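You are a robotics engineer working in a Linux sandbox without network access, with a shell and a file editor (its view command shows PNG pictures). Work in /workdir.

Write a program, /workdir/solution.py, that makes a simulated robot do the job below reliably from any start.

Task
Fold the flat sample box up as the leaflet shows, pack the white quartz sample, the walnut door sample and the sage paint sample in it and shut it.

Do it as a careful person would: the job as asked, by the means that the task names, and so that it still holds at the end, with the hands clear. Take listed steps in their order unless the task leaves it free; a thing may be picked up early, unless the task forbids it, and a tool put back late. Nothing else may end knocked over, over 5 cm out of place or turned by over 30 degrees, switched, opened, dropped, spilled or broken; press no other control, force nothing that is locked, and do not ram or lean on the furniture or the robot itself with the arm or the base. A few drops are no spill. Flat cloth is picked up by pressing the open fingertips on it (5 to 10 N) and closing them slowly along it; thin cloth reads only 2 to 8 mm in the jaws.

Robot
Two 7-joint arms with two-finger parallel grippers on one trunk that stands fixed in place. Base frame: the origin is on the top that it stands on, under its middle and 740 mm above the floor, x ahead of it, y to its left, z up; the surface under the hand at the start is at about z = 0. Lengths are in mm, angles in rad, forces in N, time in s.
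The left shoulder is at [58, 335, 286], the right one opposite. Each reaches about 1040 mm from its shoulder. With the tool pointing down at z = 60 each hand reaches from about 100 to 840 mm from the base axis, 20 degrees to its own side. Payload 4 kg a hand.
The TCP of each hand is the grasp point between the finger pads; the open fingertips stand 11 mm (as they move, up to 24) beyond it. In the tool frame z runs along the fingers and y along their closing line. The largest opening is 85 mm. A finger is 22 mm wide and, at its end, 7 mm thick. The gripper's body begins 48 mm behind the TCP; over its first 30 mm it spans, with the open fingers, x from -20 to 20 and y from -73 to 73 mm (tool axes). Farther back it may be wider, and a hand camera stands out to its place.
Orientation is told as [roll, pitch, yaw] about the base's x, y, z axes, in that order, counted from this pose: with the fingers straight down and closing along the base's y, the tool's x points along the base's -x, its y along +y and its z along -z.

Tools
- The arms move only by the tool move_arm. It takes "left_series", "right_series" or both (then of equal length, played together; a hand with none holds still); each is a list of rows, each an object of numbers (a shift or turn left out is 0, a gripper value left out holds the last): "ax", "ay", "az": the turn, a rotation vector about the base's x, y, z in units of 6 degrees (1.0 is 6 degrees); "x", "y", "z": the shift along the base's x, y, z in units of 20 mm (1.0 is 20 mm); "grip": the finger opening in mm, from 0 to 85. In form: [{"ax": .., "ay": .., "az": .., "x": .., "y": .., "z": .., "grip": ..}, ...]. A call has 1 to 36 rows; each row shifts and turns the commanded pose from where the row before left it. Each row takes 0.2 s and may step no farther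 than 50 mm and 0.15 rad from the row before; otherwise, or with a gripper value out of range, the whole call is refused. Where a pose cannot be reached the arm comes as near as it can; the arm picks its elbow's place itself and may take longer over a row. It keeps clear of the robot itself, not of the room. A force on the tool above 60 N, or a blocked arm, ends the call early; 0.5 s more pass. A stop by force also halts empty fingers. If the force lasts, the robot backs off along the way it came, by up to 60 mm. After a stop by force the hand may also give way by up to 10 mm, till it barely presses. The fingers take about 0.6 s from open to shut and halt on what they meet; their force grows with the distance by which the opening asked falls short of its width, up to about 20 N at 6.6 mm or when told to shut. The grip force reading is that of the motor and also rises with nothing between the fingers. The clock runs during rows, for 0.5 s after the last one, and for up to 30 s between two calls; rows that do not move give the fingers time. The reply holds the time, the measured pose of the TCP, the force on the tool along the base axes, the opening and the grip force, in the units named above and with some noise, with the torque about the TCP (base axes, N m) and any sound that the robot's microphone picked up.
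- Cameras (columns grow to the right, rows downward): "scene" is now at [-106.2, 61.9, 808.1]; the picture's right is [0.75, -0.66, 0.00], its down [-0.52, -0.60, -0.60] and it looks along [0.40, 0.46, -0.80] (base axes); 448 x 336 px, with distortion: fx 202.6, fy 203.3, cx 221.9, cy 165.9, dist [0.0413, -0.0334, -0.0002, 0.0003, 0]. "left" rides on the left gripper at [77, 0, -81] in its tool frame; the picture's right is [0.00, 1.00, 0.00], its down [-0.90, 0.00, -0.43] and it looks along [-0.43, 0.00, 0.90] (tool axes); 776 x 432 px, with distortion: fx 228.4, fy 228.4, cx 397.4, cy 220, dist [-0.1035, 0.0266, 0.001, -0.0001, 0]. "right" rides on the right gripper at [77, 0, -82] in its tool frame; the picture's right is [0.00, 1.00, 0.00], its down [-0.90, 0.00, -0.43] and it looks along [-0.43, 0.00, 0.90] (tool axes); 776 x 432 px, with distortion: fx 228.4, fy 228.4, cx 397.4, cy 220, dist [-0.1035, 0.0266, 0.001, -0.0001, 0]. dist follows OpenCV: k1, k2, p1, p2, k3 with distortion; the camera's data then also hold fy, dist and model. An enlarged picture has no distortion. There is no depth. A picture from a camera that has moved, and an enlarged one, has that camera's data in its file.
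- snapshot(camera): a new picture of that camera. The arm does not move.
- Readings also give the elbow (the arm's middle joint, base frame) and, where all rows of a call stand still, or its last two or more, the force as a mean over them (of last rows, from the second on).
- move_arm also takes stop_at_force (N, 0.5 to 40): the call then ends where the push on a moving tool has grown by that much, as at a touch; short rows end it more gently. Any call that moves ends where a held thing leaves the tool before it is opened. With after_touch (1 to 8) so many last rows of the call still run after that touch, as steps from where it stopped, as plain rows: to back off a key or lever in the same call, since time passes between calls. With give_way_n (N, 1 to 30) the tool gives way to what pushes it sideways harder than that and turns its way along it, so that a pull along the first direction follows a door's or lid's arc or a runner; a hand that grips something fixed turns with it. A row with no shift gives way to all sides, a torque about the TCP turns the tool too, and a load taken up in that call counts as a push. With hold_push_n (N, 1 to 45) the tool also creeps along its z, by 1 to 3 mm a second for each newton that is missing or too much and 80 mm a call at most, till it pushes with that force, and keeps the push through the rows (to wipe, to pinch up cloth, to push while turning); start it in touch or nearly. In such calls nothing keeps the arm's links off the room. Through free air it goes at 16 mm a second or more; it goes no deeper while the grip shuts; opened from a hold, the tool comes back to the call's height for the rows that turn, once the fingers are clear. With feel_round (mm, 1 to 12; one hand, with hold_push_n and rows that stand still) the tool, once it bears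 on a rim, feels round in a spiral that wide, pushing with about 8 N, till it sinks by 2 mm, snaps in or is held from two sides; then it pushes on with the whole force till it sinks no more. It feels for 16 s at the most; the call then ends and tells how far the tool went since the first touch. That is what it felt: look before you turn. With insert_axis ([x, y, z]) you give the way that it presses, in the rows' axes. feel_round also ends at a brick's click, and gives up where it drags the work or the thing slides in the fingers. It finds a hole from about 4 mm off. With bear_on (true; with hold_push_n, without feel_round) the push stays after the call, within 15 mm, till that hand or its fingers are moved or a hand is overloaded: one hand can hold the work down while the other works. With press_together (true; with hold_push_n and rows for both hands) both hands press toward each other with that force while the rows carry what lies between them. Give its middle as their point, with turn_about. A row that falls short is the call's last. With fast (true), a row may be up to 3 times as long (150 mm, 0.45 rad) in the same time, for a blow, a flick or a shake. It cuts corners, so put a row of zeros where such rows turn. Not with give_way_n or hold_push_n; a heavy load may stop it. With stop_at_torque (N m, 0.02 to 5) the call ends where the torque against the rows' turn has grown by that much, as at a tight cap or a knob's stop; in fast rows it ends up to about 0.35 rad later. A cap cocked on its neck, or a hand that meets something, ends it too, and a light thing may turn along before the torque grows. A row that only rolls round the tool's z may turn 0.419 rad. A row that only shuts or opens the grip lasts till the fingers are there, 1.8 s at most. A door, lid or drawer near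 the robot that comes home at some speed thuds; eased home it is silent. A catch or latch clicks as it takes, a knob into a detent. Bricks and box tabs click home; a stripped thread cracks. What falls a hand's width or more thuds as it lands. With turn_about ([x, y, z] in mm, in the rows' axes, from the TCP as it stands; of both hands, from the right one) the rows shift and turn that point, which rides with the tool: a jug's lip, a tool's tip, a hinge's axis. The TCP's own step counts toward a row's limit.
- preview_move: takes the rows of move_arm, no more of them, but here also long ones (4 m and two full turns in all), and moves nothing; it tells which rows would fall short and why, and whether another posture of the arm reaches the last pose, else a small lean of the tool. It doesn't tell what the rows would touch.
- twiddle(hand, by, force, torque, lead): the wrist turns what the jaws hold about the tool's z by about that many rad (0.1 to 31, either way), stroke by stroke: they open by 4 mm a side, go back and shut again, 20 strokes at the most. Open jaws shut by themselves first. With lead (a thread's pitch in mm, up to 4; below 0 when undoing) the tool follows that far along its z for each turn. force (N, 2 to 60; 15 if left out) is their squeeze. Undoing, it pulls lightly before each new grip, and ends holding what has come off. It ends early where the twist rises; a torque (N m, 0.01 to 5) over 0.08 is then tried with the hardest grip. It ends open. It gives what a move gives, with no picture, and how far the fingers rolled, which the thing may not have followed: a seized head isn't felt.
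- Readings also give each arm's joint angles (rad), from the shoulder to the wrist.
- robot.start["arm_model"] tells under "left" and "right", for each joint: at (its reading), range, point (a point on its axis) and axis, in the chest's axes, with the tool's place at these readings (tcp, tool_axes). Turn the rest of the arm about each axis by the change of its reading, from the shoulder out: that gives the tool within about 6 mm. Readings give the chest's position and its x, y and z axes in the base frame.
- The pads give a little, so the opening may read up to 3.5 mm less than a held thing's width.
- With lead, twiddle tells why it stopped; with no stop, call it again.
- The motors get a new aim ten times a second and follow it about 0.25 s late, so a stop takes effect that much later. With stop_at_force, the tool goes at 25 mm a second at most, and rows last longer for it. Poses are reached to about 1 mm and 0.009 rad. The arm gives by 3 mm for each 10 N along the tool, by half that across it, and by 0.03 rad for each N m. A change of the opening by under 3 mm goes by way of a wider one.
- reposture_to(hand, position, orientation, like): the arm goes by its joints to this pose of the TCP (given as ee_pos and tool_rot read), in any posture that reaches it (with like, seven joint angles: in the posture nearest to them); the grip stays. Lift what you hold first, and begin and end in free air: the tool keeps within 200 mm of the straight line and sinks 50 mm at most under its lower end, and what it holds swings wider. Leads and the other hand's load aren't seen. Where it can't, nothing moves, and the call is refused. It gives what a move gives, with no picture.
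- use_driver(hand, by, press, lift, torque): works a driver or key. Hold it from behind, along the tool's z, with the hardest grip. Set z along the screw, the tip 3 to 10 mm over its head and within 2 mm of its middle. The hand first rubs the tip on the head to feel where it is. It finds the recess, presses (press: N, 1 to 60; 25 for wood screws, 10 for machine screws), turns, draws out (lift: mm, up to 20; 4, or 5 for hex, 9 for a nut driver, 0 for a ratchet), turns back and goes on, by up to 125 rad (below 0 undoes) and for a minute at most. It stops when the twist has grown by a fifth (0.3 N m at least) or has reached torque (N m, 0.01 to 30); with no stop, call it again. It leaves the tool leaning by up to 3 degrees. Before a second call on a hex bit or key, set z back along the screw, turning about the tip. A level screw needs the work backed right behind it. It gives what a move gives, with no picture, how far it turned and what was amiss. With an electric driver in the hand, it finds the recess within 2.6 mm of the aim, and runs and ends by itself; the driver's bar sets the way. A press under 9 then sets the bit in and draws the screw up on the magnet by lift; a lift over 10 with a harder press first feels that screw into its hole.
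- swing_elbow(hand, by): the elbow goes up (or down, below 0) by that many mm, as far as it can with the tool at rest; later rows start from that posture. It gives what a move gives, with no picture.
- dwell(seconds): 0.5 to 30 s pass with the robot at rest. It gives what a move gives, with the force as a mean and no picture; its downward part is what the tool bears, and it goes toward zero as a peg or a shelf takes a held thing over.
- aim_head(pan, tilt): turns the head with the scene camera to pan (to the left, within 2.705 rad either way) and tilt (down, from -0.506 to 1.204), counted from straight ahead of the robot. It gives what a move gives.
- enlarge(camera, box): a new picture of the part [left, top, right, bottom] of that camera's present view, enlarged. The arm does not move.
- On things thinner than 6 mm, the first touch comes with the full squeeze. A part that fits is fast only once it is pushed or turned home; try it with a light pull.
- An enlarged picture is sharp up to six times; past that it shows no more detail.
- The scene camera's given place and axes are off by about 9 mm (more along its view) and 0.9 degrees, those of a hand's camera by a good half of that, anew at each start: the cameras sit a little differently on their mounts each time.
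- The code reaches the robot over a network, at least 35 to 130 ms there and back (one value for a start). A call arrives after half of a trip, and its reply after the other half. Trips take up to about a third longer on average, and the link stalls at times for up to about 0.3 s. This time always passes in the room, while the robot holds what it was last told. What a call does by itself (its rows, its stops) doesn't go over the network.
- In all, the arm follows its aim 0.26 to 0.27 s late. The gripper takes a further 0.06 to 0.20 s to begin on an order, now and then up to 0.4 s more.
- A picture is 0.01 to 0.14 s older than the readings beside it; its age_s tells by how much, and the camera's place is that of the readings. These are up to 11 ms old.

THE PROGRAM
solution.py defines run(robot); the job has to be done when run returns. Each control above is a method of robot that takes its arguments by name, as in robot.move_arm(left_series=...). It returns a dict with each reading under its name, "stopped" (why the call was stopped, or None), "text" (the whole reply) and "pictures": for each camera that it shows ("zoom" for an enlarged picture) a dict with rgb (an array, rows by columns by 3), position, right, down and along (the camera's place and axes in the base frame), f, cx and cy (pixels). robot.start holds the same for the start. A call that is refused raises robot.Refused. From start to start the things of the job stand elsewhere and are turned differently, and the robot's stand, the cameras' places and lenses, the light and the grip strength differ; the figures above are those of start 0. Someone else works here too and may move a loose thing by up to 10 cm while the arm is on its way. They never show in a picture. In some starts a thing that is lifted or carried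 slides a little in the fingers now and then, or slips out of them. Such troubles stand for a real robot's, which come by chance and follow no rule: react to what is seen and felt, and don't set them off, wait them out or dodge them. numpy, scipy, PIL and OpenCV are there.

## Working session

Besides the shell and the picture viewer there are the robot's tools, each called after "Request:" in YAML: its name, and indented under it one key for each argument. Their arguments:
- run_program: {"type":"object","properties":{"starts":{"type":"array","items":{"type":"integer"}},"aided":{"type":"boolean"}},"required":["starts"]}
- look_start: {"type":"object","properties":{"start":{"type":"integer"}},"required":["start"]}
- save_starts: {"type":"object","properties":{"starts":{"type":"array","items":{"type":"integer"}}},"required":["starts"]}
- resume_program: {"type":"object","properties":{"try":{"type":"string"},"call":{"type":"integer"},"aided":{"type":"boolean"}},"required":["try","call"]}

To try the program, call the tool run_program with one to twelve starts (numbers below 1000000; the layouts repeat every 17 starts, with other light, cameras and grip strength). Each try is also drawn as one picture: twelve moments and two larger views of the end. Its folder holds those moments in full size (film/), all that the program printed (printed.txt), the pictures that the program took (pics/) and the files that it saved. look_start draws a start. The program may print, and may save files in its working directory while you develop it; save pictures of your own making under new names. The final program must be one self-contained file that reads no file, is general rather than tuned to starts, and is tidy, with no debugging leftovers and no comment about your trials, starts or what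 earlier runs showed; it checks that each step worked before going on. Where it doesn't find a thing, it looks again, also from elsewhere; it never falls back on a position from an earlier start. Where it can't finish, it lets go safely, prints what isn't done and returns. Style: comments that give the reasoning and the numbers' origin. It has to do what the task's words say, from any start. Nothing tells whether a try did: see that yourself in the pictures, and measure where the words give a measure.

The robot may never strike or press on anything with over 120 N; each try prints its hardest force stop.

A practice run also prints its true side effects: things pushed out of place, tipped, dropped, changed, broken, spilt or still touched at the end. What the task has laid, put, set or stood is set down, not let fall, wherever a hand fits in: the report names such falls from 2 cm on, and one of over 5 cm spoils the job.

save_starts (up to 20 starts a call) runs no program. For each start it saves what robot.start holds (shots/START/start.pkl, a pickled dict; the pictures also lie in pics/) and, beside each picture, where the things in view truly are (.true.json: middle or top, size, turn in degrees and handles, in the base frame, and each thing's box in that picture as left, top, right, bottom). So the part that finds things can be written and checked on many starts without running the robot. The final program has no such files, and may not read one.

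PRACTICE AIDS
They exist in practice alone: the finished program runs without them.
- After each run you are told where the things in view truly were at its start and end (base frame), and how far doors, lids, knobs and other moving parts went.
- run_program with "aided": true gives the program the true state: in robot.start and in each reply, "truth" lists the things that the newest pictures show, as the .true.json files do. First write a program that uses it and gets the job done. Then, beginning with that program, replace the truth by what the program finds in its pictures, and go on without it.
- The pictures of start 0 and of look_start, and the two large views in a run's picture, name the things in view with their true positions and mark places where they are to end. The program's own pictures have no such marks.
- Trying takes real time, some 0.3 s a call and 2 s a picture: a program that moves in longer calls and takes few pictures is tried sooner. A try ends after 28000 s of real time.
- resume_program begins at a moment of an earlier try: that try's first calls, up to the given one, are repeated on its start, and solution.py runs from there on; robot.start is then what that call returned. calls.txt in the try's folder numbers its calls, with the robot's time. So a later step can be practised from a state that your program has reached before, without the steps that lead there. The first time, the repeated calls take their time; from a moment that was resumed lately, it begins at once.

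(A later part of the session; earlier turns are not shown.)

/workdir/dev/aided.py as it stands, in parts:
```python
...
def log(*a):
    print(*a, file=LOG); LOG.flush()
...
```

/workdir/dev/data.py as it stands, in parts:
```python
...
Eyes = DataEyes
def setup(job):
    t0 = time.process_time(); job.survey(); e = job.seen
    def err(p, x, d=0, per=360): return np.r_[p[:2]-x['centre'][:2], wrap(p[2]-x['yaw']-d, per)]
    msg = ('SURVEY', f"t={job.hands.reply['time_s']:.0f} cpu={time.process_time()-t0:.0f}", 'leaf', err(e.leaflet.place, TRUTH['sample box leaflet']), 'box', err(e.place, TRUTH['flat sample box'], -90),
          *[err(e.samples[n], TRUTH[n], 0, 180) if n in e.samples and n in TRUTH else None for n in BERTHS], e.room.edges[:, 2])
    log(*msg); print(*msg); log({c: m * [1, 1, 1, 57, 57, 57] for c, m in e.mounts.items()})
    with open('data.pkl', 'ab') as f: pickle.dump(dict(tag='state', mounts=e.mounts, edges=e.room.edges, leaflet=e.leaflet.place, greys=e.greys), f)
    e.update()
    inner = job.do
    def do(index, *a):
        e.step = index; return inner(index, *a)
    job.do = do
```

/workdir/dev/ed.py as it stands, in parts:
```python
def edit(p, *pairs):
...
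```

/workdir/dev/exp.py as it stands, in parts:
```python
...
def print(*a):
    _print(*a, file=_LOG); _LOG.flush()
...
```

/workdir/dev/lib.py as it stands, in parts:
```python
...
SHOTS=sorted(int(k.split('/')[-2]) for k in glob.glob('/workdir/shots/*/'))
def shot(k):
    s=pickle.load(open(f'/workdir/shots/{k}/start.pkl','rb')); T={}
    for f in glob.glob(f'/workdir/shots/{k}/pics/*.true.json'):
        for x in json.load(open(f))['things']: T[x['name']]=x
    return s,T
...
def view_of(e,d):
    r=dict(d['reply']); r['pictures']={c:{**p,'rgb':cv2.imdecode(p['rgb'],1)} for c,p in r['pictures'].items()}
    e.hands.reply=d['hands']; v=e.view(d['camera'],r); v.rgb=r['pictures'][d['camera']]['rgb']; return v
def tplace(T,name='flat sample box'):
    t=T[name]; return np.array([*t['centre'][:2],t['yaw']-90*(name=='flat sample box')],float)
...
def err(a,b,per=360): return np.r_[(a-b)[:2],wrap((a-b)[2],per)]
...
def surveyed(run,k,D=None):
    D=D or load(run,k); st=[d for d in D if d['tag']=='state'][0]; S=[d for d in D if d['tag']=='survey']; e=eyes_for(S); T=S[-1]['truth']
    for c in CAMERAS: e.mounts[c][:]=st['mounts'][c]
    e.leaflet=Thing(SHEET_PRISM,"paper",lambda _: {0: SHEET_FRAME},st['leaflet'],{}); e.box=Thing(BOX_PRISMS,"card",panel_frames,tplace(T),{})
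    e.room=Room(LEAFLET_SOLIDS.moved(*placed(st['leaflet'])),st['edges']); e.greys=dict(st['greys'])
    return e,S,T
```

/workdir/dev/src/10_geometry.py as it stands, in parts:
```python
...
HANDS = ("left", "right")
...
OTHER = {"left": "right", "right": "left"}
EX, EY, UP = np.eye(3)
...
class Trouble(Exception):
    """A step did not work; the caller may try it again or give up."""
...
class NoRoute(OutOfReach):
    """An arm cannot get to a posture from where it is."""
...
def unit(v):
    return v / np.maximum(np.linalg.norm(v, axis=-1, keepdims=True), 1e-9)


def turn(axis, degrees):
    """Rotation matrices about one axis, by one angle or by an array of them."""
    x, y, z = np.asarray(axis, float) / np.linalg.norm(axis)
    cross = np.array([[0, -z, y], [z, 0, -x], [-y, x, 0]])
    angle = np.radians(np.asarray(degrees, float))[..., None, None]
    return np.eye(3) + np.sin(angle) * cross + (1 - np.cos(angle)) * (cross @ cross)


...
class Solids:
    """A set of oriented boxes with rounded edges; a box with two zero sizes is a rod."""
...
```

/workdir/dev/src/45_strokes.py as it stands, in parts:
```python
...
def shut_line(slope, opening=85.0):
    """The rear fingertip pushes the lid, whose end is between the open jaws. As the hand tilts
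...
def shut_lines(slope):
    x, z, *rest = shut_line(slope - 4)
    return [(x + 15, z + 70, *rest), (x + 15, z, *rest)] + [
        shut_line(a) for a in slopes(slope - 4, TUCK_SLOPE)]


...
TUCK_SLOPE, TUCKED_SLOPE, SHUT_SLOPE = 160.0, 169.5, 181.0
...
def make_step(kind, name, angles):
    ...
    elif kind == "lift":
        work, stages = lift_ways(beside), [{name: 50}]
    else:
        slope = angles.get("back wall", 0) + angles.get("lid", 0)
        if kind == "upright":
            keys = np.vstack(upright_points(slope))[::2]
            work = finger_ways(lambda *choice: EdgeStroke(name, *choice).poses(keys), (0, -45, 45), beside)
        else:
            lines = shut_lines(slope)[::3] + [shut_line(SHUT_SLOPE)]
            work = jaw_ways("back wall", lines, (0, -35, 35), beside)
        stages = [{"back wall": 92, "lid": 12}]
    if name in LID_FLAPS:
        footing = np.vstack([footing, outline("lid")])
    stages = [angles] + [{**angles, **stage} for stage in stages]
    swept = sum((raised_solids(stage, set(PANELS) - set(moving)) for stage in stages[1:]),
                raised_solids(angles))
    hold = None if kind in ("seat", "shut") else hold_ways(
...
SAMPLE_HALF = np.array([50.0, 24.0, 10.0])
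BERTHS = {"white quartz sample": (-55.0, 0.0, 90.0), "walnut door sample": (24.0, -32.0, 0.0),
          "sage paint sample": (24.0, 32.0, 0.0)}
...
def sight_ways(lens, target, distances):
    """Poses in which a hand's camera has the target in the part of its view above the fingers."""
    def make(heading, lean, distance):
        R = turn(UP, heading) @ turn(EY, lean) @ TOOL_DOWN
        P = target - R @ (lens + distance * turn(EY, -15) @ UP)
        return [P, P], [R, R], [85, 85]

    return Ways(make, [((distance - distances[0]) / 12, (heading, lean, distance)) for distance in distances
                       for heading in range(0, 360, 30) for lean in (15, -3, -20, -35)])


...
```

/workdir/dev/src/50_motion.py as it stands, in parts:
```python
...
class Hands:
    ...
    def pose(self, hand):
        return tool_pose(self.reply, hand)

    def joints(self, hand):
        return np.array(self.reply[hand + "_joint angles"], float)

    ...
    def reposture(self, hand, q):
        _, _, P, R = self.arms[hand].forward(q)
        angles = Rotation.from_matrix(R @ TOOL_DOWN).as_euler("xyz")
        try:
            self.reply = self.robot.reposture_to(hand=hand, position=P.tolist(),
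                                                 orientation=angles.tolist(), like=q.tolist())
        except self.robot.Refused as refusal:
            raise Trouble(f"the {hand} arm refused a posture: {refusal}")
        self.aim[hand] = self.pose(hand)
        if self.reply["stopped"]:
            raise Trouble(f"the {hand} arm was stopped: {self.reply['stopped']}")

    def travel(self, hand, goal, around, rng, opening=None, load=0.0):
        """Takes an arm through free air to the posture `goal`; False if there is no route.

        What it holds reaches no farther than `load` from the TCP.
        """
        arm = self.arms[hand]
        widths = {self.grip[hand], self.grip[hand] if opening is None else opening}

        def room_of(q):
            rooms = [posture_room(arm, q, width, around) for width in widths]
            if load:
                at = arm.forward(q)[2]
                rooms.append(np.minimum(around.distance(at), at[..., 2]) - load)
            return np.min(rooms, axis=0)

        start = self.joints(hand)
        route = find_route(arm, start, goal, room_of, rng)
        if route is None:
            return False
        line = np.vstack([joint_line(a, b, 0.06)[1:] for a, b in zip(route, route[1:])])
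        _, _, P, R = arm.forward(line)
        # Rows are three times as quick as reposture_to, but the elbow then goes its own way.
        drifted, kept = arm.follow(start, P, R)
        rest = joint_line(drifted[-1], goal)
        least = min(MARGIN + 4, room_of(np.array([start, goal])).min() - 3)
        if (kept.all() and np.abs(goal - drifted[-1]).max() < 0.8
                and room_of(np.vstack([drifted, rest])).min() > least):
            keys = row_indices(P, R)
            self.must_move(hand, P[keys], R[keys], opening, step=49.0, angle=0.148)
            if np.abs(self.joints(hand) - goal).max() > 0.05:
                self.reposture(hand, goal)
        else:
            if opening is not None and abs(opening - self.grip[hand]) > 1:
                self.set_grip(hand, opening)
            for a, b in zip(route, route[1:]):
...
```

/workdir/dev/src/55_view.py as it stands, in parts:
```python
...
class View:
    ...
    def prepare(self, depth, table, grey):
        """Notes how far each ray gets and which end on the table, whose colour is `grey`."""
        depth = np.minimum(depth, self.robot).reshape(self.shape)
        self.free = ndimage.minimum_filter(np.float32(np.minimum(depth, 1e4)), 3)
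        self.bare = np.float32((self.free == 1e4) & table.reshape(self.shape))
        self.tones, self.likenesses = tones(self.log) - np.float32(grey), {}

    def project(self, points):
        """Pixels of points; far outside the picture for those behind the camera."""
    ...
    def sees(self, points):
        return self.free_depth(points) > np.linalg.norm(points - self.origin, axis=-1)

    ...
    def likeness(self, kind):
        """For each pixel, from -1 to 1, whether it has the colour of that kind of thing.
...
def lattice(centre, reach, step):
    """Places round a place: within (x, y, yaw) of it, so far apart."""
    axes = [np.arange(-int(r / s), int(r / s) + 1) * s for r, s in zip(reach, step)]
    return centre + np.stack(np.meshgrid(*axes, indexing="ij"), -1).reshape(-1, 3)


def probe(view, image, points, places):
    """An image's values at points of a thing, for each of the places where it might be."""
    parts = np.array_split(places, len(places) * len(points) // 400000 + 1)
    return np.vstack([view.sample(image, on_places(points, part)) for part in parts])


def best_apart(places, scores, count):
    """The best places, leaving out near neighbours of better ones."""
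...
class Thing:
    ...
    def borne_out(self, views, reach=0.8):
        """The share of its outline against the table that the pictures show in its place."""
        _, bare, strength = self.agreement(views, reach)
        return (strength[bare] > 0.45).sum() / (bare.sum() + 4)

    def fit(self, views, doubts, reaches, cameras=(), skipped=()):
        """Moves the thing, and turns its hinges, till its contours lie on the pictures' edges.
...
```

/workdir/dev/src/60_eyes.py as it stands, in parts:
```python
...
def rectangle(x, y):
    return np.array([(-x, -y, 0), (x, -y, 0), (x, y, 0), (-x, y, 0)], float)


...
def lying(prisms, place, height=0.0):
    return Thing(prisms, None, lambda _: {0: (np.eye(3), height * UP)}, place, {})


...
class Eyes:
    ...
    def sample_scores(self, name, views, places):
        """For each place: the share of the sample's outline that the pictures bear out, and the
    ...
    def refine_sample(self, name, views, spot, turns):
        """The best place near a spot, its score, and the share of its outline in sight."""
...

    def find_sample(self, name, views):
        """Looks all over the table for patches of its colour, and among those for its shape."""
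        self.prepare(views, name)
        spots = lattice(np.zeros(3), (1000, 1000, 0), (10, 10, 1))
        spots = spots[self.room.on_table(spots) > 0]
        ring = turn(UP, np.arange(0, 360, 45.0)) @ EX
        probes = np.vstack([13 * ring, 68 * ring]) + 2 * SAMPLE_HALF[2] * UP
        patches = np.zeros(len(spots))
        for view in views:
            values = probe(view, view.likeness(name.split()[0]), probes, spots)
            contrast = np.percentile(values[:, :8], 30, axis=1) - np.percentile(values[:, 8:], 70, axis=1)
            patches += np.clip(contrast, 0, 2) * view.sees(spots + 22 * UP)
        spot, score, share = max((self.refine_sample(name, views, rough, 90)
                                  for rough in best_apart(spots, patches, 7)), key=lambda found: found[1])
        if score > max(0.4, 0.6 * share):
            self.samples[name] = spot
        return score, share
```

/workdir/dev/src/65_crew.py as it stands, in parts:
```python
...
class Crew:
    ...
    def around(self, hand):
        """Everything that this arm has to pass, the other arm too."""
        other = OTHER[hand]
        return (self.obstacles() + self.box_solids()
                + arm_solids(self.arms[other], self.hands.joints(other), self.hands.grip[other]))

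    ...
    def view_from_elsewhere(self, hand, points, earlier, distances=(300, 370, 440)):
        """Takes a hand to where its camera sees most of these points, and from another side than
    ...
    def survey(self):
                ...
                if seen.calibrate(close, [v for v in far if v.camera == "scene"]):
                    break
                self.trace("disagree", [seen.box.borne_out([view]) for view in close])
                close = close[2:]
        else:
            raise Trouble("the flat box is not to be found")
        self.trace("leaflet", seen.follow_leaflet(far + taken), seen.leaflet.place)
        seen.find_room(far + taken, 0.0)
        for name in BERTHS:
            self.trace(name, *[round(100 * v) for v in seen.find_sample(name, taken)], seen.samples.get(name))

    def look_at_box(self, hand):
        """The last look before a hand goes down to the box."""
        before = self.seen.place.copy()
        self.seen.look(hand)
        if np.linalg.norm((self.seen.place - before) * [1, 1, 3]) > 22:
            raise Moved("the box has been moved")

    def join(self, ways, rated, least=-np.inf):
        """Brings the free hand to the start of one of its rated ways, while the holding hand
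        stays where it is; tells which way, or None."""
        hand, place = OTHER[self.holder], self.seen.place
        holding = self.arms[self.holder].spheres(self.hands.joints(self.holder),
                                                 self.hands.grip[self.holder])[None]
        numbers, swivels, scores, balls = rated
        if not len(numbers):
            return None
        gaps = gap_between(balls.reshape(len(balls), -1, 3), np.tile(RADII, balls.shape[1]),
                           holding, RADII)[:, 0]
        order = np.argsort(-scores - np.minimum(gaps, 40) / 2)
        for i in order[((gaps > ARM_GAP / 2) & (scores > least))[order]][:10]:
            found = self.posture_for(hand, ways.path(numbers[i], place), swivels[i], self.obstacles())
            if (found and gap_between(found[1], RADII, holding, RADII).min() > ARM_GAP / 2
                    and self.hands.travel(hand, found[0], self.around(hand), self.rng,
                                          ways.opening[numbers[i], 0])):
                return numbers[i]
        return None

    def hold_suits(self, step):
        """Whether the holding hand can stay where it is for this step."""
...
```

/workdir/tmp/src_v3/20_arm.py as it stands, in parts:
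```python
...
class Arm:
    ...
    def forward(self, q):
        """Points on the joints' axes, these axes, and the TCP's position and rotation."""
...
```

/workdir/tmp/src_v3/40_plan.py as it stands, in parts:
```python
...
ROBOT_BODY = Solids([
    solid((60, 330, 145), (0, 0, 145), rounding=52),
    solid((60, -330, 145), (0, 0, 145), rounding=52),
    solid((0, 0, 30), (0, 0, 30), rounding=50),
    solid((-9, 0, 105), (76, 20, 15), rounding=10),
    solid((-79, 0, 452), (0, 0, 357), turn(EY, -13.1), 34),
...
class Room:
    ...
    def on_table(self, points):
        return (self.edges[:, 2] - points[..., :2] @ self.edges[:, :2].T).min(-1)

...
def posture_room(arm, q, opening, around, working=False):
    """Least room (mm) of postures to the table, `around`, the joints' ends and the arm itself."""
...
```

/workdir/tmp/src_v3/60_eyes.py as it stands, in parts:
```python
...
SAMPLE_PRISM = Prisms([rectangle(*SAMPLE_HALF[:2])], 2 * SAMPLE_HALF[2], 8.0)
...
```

View /workdir/tmp/m.png

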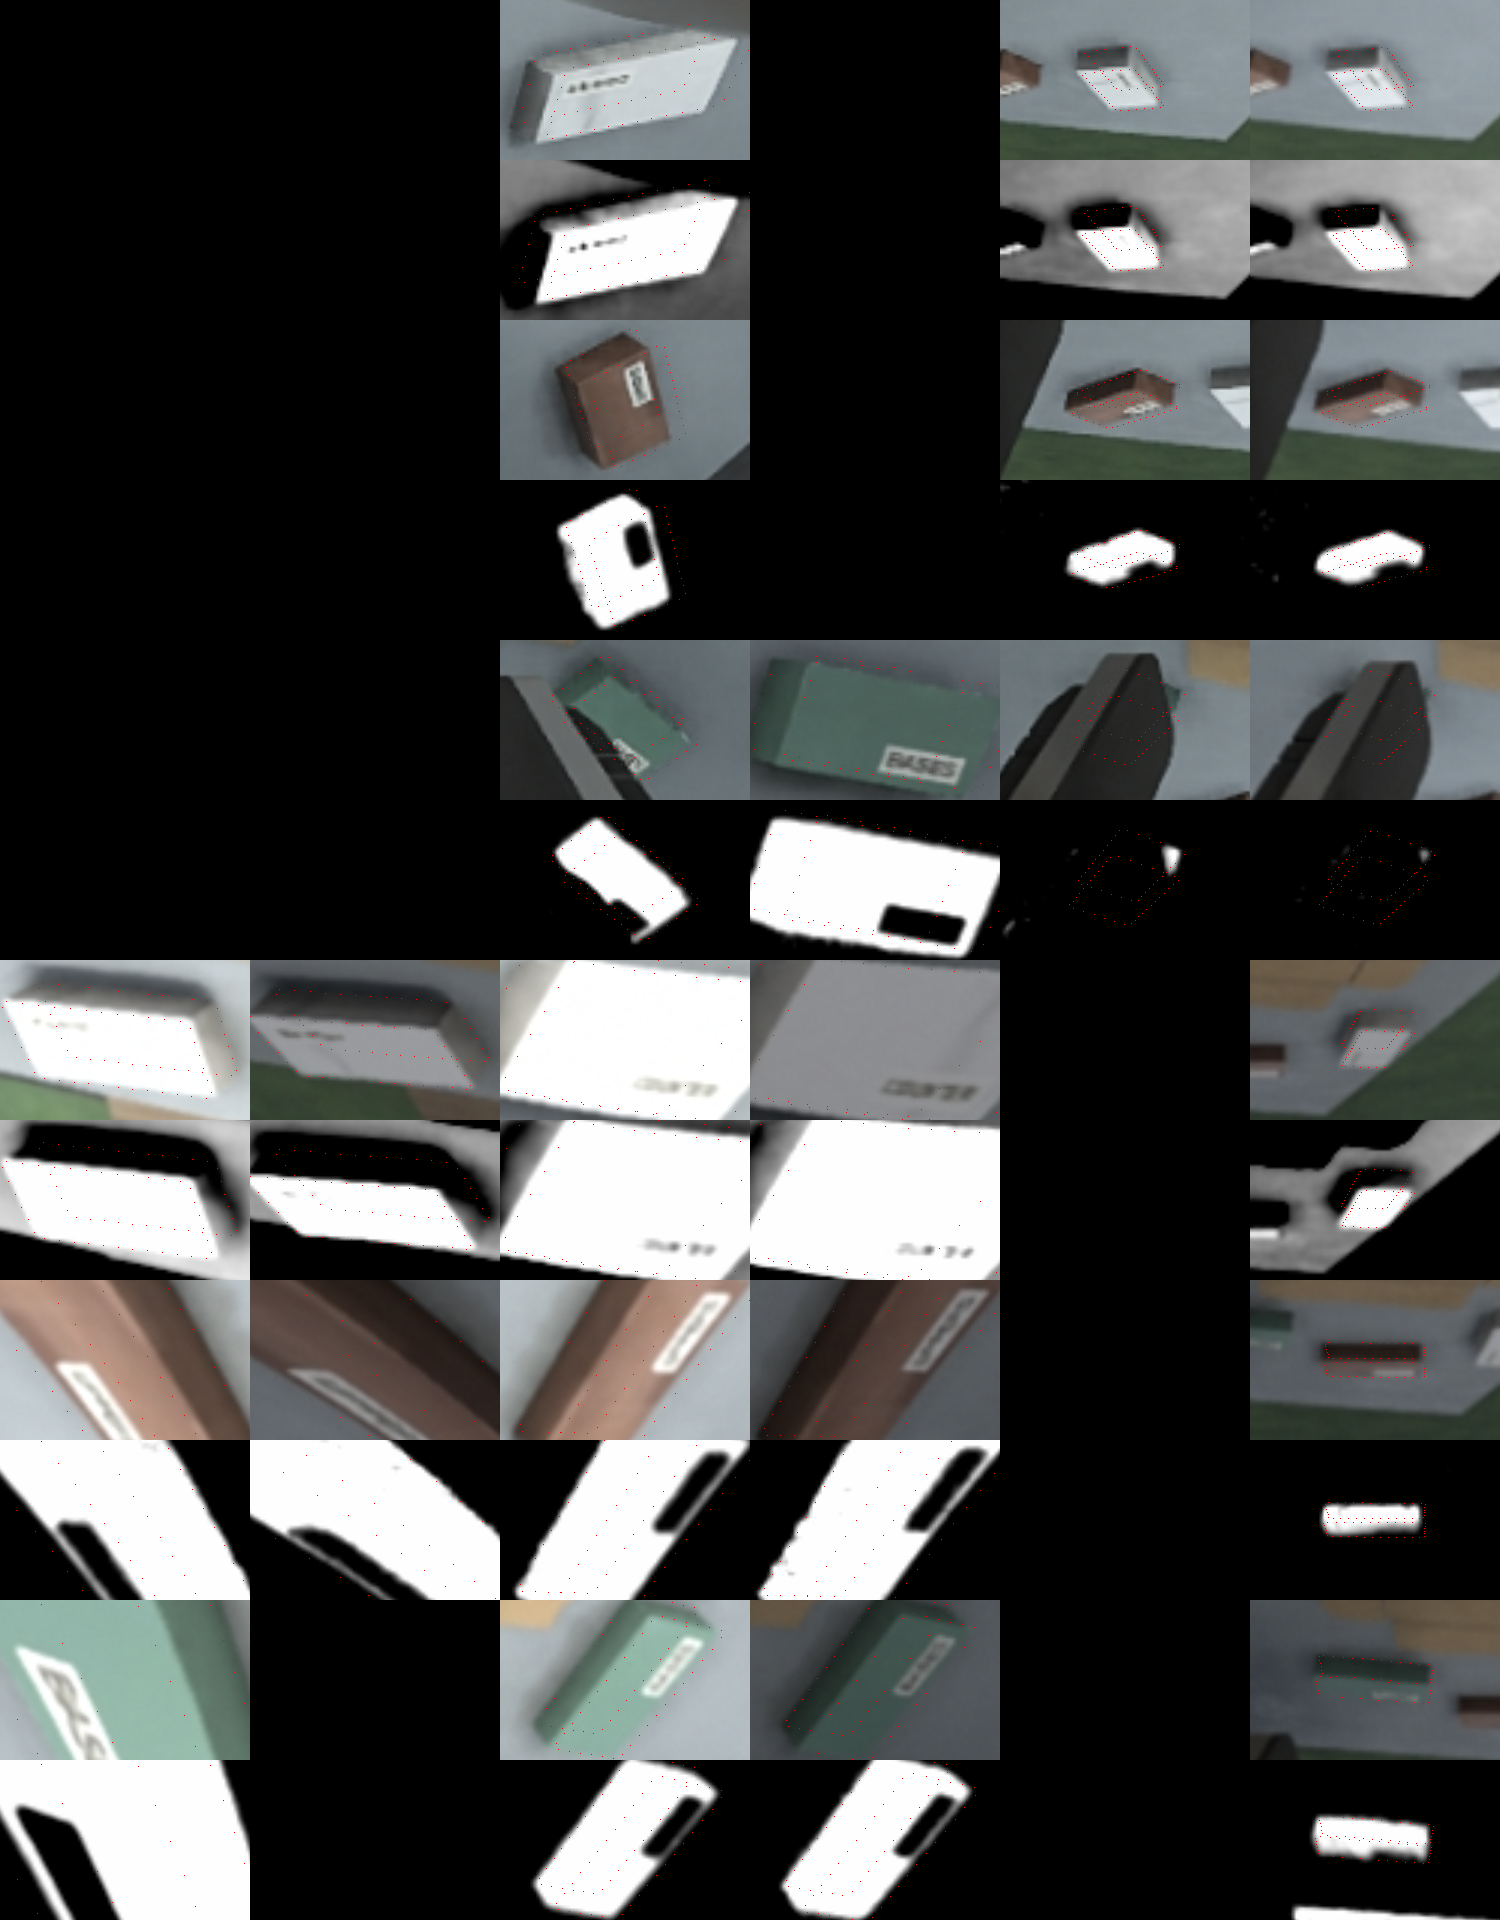

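```bash
cd /workdir/dev; cat > t_sam2.py <<'EOF'
from lib import *
for k in (2,6,11):
    e,S,T=surveyed('060',k); V=[view_of(e,d) for d in S[6:] if d['camera']!='scene']
    print(k,V[0].lens*100,V[1].lens*100,V[0].focal,V[0].centre,V[0].widest)
    for n in ('walnut door sample','sage paint sample'):
        e.prepare(V,n); tp=tplace(T,n)
        for v in V:
            c=v.project(tp*[1,1,0]+10*UP)
            if not v.sees(tp*[1,1,0]+20*UP): continue
            th=lying(SAMPLE_PRISM,tp); th.kind=n.split()[0]; sd=th.fit([v],{'place':10},(6,4,3,2))
            print('  ',n[:3],v.camera,c.astype(int),int(np.linalg.norm(v.origin-tp*[1,1,0])),err(th.place,tp,180),sd,'px',v.project(th.place*[1,1,0]+10*UP)-c,round(th.borne_out([v]),2))
EOF
python3 t_sam2.py
```

```text
2 [-10.3   2.7   0.1  -0.    0. ] [-10.3   2.7   0.1  -0.    0. ] [228.4 228.4] [397.4 220. ] 3.929152807430607
   wal left [180 253] 490 [-1.4  0.3 -0.3] [0.9 0.7 1.1] px [0.8 0.5] 0.85
   wal right [193 256] 503 [-0.7 -0.6 -1.1] [0.8 0.7 1. ] px [ 0.4 -0.1] 0.85
   wal left [741  60] 448 [ 0.3 -1.9  0.4] [0.9 0.7 1.1] px [-3.1  2.7] 0.83
   wal right [703  80] 442 [ 0.7 -2.1  0.5] [0.8 0.6 0.8] px [-2.3  2.6] 0.87
   wal right [374 268] 632 [0.4 5.6 0.1] [2.6 1.9 1.7] px [1.1 0.6] 0.5
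   sag left [105  20] 403 [-2.3 -0.8 -0. ] [0.7 0.7 1.3] px [3.3 1. ] 0.84
   sag right [141  49] 405 [-1.7 -0.4 -0.1] [0.6 0.6 1.1] px [1.9 0.7] 0.86
   sag left [571 271] 464 [-1.  -1.2 -0.4] [0.6 0.7 0.9] px [-0.9  0.3] 0.89
   sag right [558 273] 468 [-0.3 -1.  -0.6] [0.6 0.7 1. ] px [-0.5  0.3] 0.89
   sag right [262 236] 524 [-0.5 -1.7 -0.7] [1.5 1.2 2. ] px [-0.6 -0.4] 0.74
6 [-10.3   2.7   0.1  -0.    0. ] [-10.3   2.7   0.1  -0.    0. ] [228.4 228.4] [397.4 220. ] 3.929152807430607
   wal left [626 262] 650 [-0.7 -6.8  0.1] [1.3 0.7 1.2] px [-3.4  1.1] 0.9
   wal left [334 321] 711 [ 1.5 -2.  -0. ] [1.9 1.3 1.9] px [-0.9 -0.1] 0.8
   wal right [333 321] 716 [ 2.8 -1.8 -0.4] [2.  1.4 2. ] px [-1.2 -0.1] 0.78
   sag right [646 220] 459 [-1.3 -5.7  0.1] [0.8 0.5 0.7] px [-3.3  2.9] 0.9
11 [-10.3   2.7   0.1  -0.    0. ] [-10.3   2.7   0.1  -0.    0. ] [228.4 228.4] [397.4 220. ] 3.929152807430607
   wal left [ 99 154] 490 [ 0.2 -3.2 -0.9] [0.6 0.6 1.1] px [ 1.1 -1.4] 0.9
   wal right [ 70 152] 475 [ 1.4 -1.6 -0.5] [0.8 0.8 1.3] px [-1.6 -1.6] 0.78
   wal left [655 215] 503 [ 1.5 -3.   0.2] [0.7 0.7 1.2] px [-2.1  1.6] 0.9
   wal right [662 210] 495 [ 1.  -3.7 -0.4] [0.7 0.7 1.2] px [-2.8  1.7] 0.9
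   wal right [381 262] 711 [3.4 6.  0.7] [1.7 2.  2.4] px [0.2 0.7] 0.63
   sag left [103  33] 422 [-1.3 -3.7 -0.3] [0.7 0.7 1.2] px [ 3.7 -0.7] 0.85
   sag left [570 275] 488 [ 0.2 -3.4 -0.6] [0.7 0.7 1.1] px [-1.9  0.9] 0.78
   sag right [574 273] 478 [ 0.  -3.  -0.6] [0.7 0.7 1.1] px [-1.8  0.7] 0.86
   sag right [336 251] 646 [ 0.  -2.9  1.3] [1.6 1.6 2.2] px [-0.8 -0.3] 0.85
```

```bash
cd /workdir/dev; python3 - <<'EOF'
from lib import *
for k in SHOTS[:12]:
    s,T=shot(k); print(k,*[(p['f'],p.get('fy'),p['cx'],p['cy'],p['dist'][:2]) for p in s['pictures'].values()])
print(s['pictures']['left'].keys())
EOF
cat ../runs/060_start6/pics/*_left.json | head -c 900
```

```text
0 (202.6, 203.3, 221.9, 165.9, array([ 0., -0.])) (228.4, 228.4, 397.4, 220.0, array([-0.1,  0. ])) (228.4, 228.4, 397.4, 220.0, array([-0.1,  0. ]))
1 (210.5, 211.2, 221.9, 165.9, array([ 0., -0.])) (228.4, 228.4, 397.4, 220.0, array([-0.1,  0. ])) (228.4, 228.4, 397.4, 220.0, array([-0.1,  0. ]))
2 (240.4, 241.2, 221.9, 165.9, array([ 0., -0.])) (228.4, 228.4, 397.4, 220.0, array([-0.1,  0. ])) (228.4, 228.4, 397.4, 220.0, array([-0.1,  0. ]))
3 (232.1, 232.9, 221.9, 165.9, array([ 0., -0.])) (228.4, 228.4, 397.4, 220.0, array([-0.1,  0. ])) (228.4, 228.4, 397.4, 220.0, array([-0.1,  0. ]))
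4 (202.8, 203.5, 221.9, 165.9, array([ 0., -0.])) (228.4, 228.4, 397.4, 220.0, array([-0.1,  0. ])) (228.4, 228.4, 397.4, 220.0, array([-0.1,  0. ]))
5 (225.9, 226.7, 221.9, 165.9, array([ 0., -0.])) (228.4, 228.4, 397.4, 220.0, array([-0.1,  0. ])) (228.4, 228.4, 397.4, 220.0, array([-0.1,  0. ]))
6 (238.6, 239.4, 221.9, 165.9, array([ 0., -0.])) (228.4, 228.4, 397.4, 220.0, array([-0.1,  0. ])) (228.4, 228.4, 397.4, 220.0, array([-0.1,  0. ]))
7 (209.1, 209.8, 221.9, 165.9, array([ 0., -0.])) (228.4, 228.4, 397.4, 220.0, array([-0.1,  0. ])) (228.4, 228.4, 397.4, 220.0, array([-0.1,  0. ]))
8 (215.8, 216.5, 221.9, 165.9, array([ 0., -0.])) (228.4, 228.4, 397.4, 220.0, array([-0.1,  0. ])) (228.4, 228.4, 397.4, 220.0, array([-0.1,  0. ]))
9 (205.0, 205.7, 221.9, 165.9, array([ 0., -0.])) (228.4, 228.4, 397.4, 220.0, array([-0.1,  0. ])) (228.4, 228.4, 397.4, 220.0, array([-0.1,  0. ]))
10 (221.7, 222.5, 221.9, 165.9, array([ 0., -0.])) (228.4, 228.4, 397.4, 220.0, array([-0.1,  0. ])) (228.4, 228.4, 397.4, 220.0, array([-0.1,  0. ]))
11 (232.0, 232.8, 221.9, 165.9, array([ 0., -0.])) (228.4, 228.4, 397.4, 220.0, array([-0.1,  0. ])) (228.4, 228.4, 397.4, 220.0, array([-0.1,  0. ]))
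dict_keys(['position', 'right', 'down', 'along', 'f', 'cx', 'cy', 'fy', 'dist', 'model', 'age_s', 'rgb'])
{"position": [343.7, 622.4, 342.2], "right": [-0.0009, 1.0, 0.0001], "down": [0.9023, 0.0008, 0.4311], "along": [0.4311, 0.0004, -0.9023], "f": 228.4, "cx": 397.4, "cy": 220.0, "fy": 228.4, "dist": [-0.1035, 0.0266, 0.001, -0.0001, 0], "model": "radial", "age_s": 0.013}{"position": [349.6, 77.7, 194.8], "right": [-0.4967, -0.8679, -0.003], "down": [-0.4276, 0.2418, 0.871], "along": [-0.7553, 0.4339, -0.4913], "f": 228.4, "cx": 397.4, "cy": 220.0, "fy": 228.4, "dist": [-0.1035, 0.0266, 0.001, -0.0001, 0], "model": "radial", "age_s": 0.038}{"position": [55.3, 250.4, 353.3], "right": [0.5023, 0.8647, 0.0032], "down": [0.7582, -0.4421, 0.4793], "along": [0.4159, -0.2383, -0.8776], "f": 228.4, "cx": 397.4, "cy": 220.0, "fy": 228.4, "dist": [-0.1035, 0.0266, 0.001, -0.0001, 0], "model": "radial", "age_s": 0.041}{"position": [64.1, 40.5, 247.9], "right": [-0.8662, 0.4995, 0.0032], "down": [0.35
```

```bash
cd /workdir && python3 - <<'EOF'
from dev.ed import edit
edit('50_motion.py',
 ('''            raise Trouble(f"the {hand} arm refused a posture: {refusal}")''', '''            raise NoRoute(f"the {hand} arm refused a posture: {refusal}")'''),
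 (('    def travel(self', '        start = self.joints(hand)'), '''    def travel(self, hand, goal, around, rng, opening=None, load=0.0):
        """Takes an arm through free air to the posture `goal`; False if there is no route.

        What it holds reaches no farther than `load` from the TCP. Where the robot refuses a route
        as too near to itself, a wider one is sought.
        """
        for berth in (0, 25, 50):
            body = Solids((c, A, h, r + berth) for c, A, h, r in ROBOT_BODY.items[2:] if berth)
            try:
                return self.take_route(hand, goal, around + body, rng, opening, load)
            except NoRoute:
                continue
        return False

    def take_route(self, hand, goal, around, rng, opening, load):
        arm = self.arms[hand]
        widths = {self.grip[hand], self.grip[hand] if opening is None else opening}

        def room_of(q):
            _, _, at, facing = arm.forward(q)
            rooms = [posture_room(arm, q, width, around) for width in widths]
            rooms.append(200 * (-facing[..., 2, 2] - 0.2))  # the hand keeps hanging
            if load:
                rooms.append(np.minimum(around.distance(at), at[..., 2]) - load)
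            return np.min(rooms, axis=0)

'''))
edit('45_strokes.py', ('''[((distance - distances[0]) / 12, (heading, lean, distance)) for distance in distances
                       for heading in range(0, 360, 30) for lean in (15, -3, -20, -35)])''',
 '''[((distance - distances[0]) / 12 + (15 - lean) * 0.3, (heading, lean, distance))
                       for distance in distances for heading in range(0, 360, 30)
                       for lean in (15, -3, -20, -35)])'''))
edit('60_eyes.py', (('    def find_sample(self', None), '''    def confirm_sample(self, name, views, spot):
        """Notes a sample's place if one near picture shows most of its outline there."""
        for view in views:
            ray = view.origin - spot * [1, 1, 0]
            score, share = (a[0] for a in self.sample_scores(name, [view], spot[None]))
            if np.linalg.norm(ray) < 520 and unit(ray)[2] > 0.55 and share > 0.5 and score > 0.7 * share:
                self.samples[name] = spot
                return True
        return False

    def table_spots(self, spacing):
        spots = lattice(np.zeros(3), (1000, 1000, 0), (spacing, spacing, 1))
        return spots[self.room.on_table(spots) > 0]

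    def likely_spots(self, name, views):
        """Looks all over the table for patches of a sample's colour, and among those for its shape."""
        self.prepare(views, name)
        spots = self.table_spots(10)
        ring = turn(UP, np.arange(0, 360, 45.0)) @ EX
        probes = np.vstack([13 * ring, 68 * ring]) + 2 * SAMPLE_HALF[2] * UP
        patches = np.zeros(len(spots))
        for view in views:
            values = probe(view, view.likeness(name.split()[0]), probes, spots)
            contrast = np.percentile(values[:, :8], 30, axis=1) - np.percentile(values[:, 8:], 70, axis=1)
            patches += np.clip(contrast, 0, 2) * view.sees(spots + 22 * UP)
        found = [self.refine_sample(name, views, rough, 90) for rough in best_apart(spots, patches, 5)]
        return [spot for spot, score, share in sorted(found, key=lambda entry: -entry[1])
                if score > max(0.2, 0.45 * share)]

    def least_seen(self, views):
        """The spots of the table that these pictures show worst, the nearest to the robot first."""
        spots = self.table_spots(100)
        spots = spots[(self.room.solids.distance(spots) > 20) & (np.linalg.norm(spots, axis=1) < 900)]
        near = np.min([np.where(view.sees(spots + 22 * UP), np.linalg.norm(spots - view.origin, axis=1), 2e3)
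                       for view in views], 0)
        return spots[np.argsort(np.linalg.norm(spots, axis=1) / 3 - near)]
'''))
edit('65_crew.py', (('        for name in BERTHS:\n            self.trace(name', '    def look_at_box'), '''        for name in BERTHS:
            self.find_sample(name, taken, far[-3:])
            self.trace(name, seen.samples[name], len(taken))

    def view_of(self, points, earlier, distances=(300, 370, 440)):
        """A new picture of these points, by whichever free hand can get one; or None."""
        for hand in sorted(HANDS, key=lambda h: np.linalg.norm(self.hands.pose(h)[0] - points.mean(0))):
            view = hand != self.holder and self.view_from_elsewhere(hand, points, earlier, distances)
            if view:
                return view
        return None

    def find_sample(self, name, near, far):
        """Looks for a sample, from ever new places, till a near picture shows it."""
        seen, tried = self.seen, []
        seen.samples.pop(name, None)
        for _ in range(10):
            spots = seen.likely_spots(name, near + far)
            if any(seen.confirm_sample(name, near, spot) for spot in spots):
                return
            for spot in [*spots, *seen.least_seen(near + far)]:
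                target = spot * [1, 1, 0] + 20 * UP
                if all(np.linalg.norm(target - other) > 90 for other in tried):
                    tried.append(target)
                    view = self.view_of(target + rectangle(50, 50), near[-1:], (260, 330, 400))
                    if view:
                        near.append(view)
                        break
        raise Trouble(f"the {name} is not to be found")

'''))
edit('/workdir/dev/data.py', ("def setup(job):", "def setup(job):\n    inner0 = job.hands.robot.reposture_to\n    def rp(**k):\n        try: return inner0(**k)\n        except job.hands.robot.Refused as r:\n            log('REFUSED', k['hand'], np.round(k['position']), np.round(np.array(k['like'])*100), 'from', np.round(job.hands.joints(k['hand'])*100), np.round(job.hands.joints(OTHER[k['hand']])*100)); raise\n    job.hands.robot.reposture_to = rp"))
edit('45_strokes.py', ('''lines = shut_lines(slope)[::3] + [shut_line(SHUT_SLOPE)]''','''lines = shut_lines(slope)[::3] + [shut_line(a, 65) for a in (TUCK_SLOPE, TUCKED_SLOPE, SHUT_SLOPE)]'''))
EOF
dev/build.sh dev/truthroom.py dev/aided.py dev/run1.py dev/data.py
```

```text
(no output)
```

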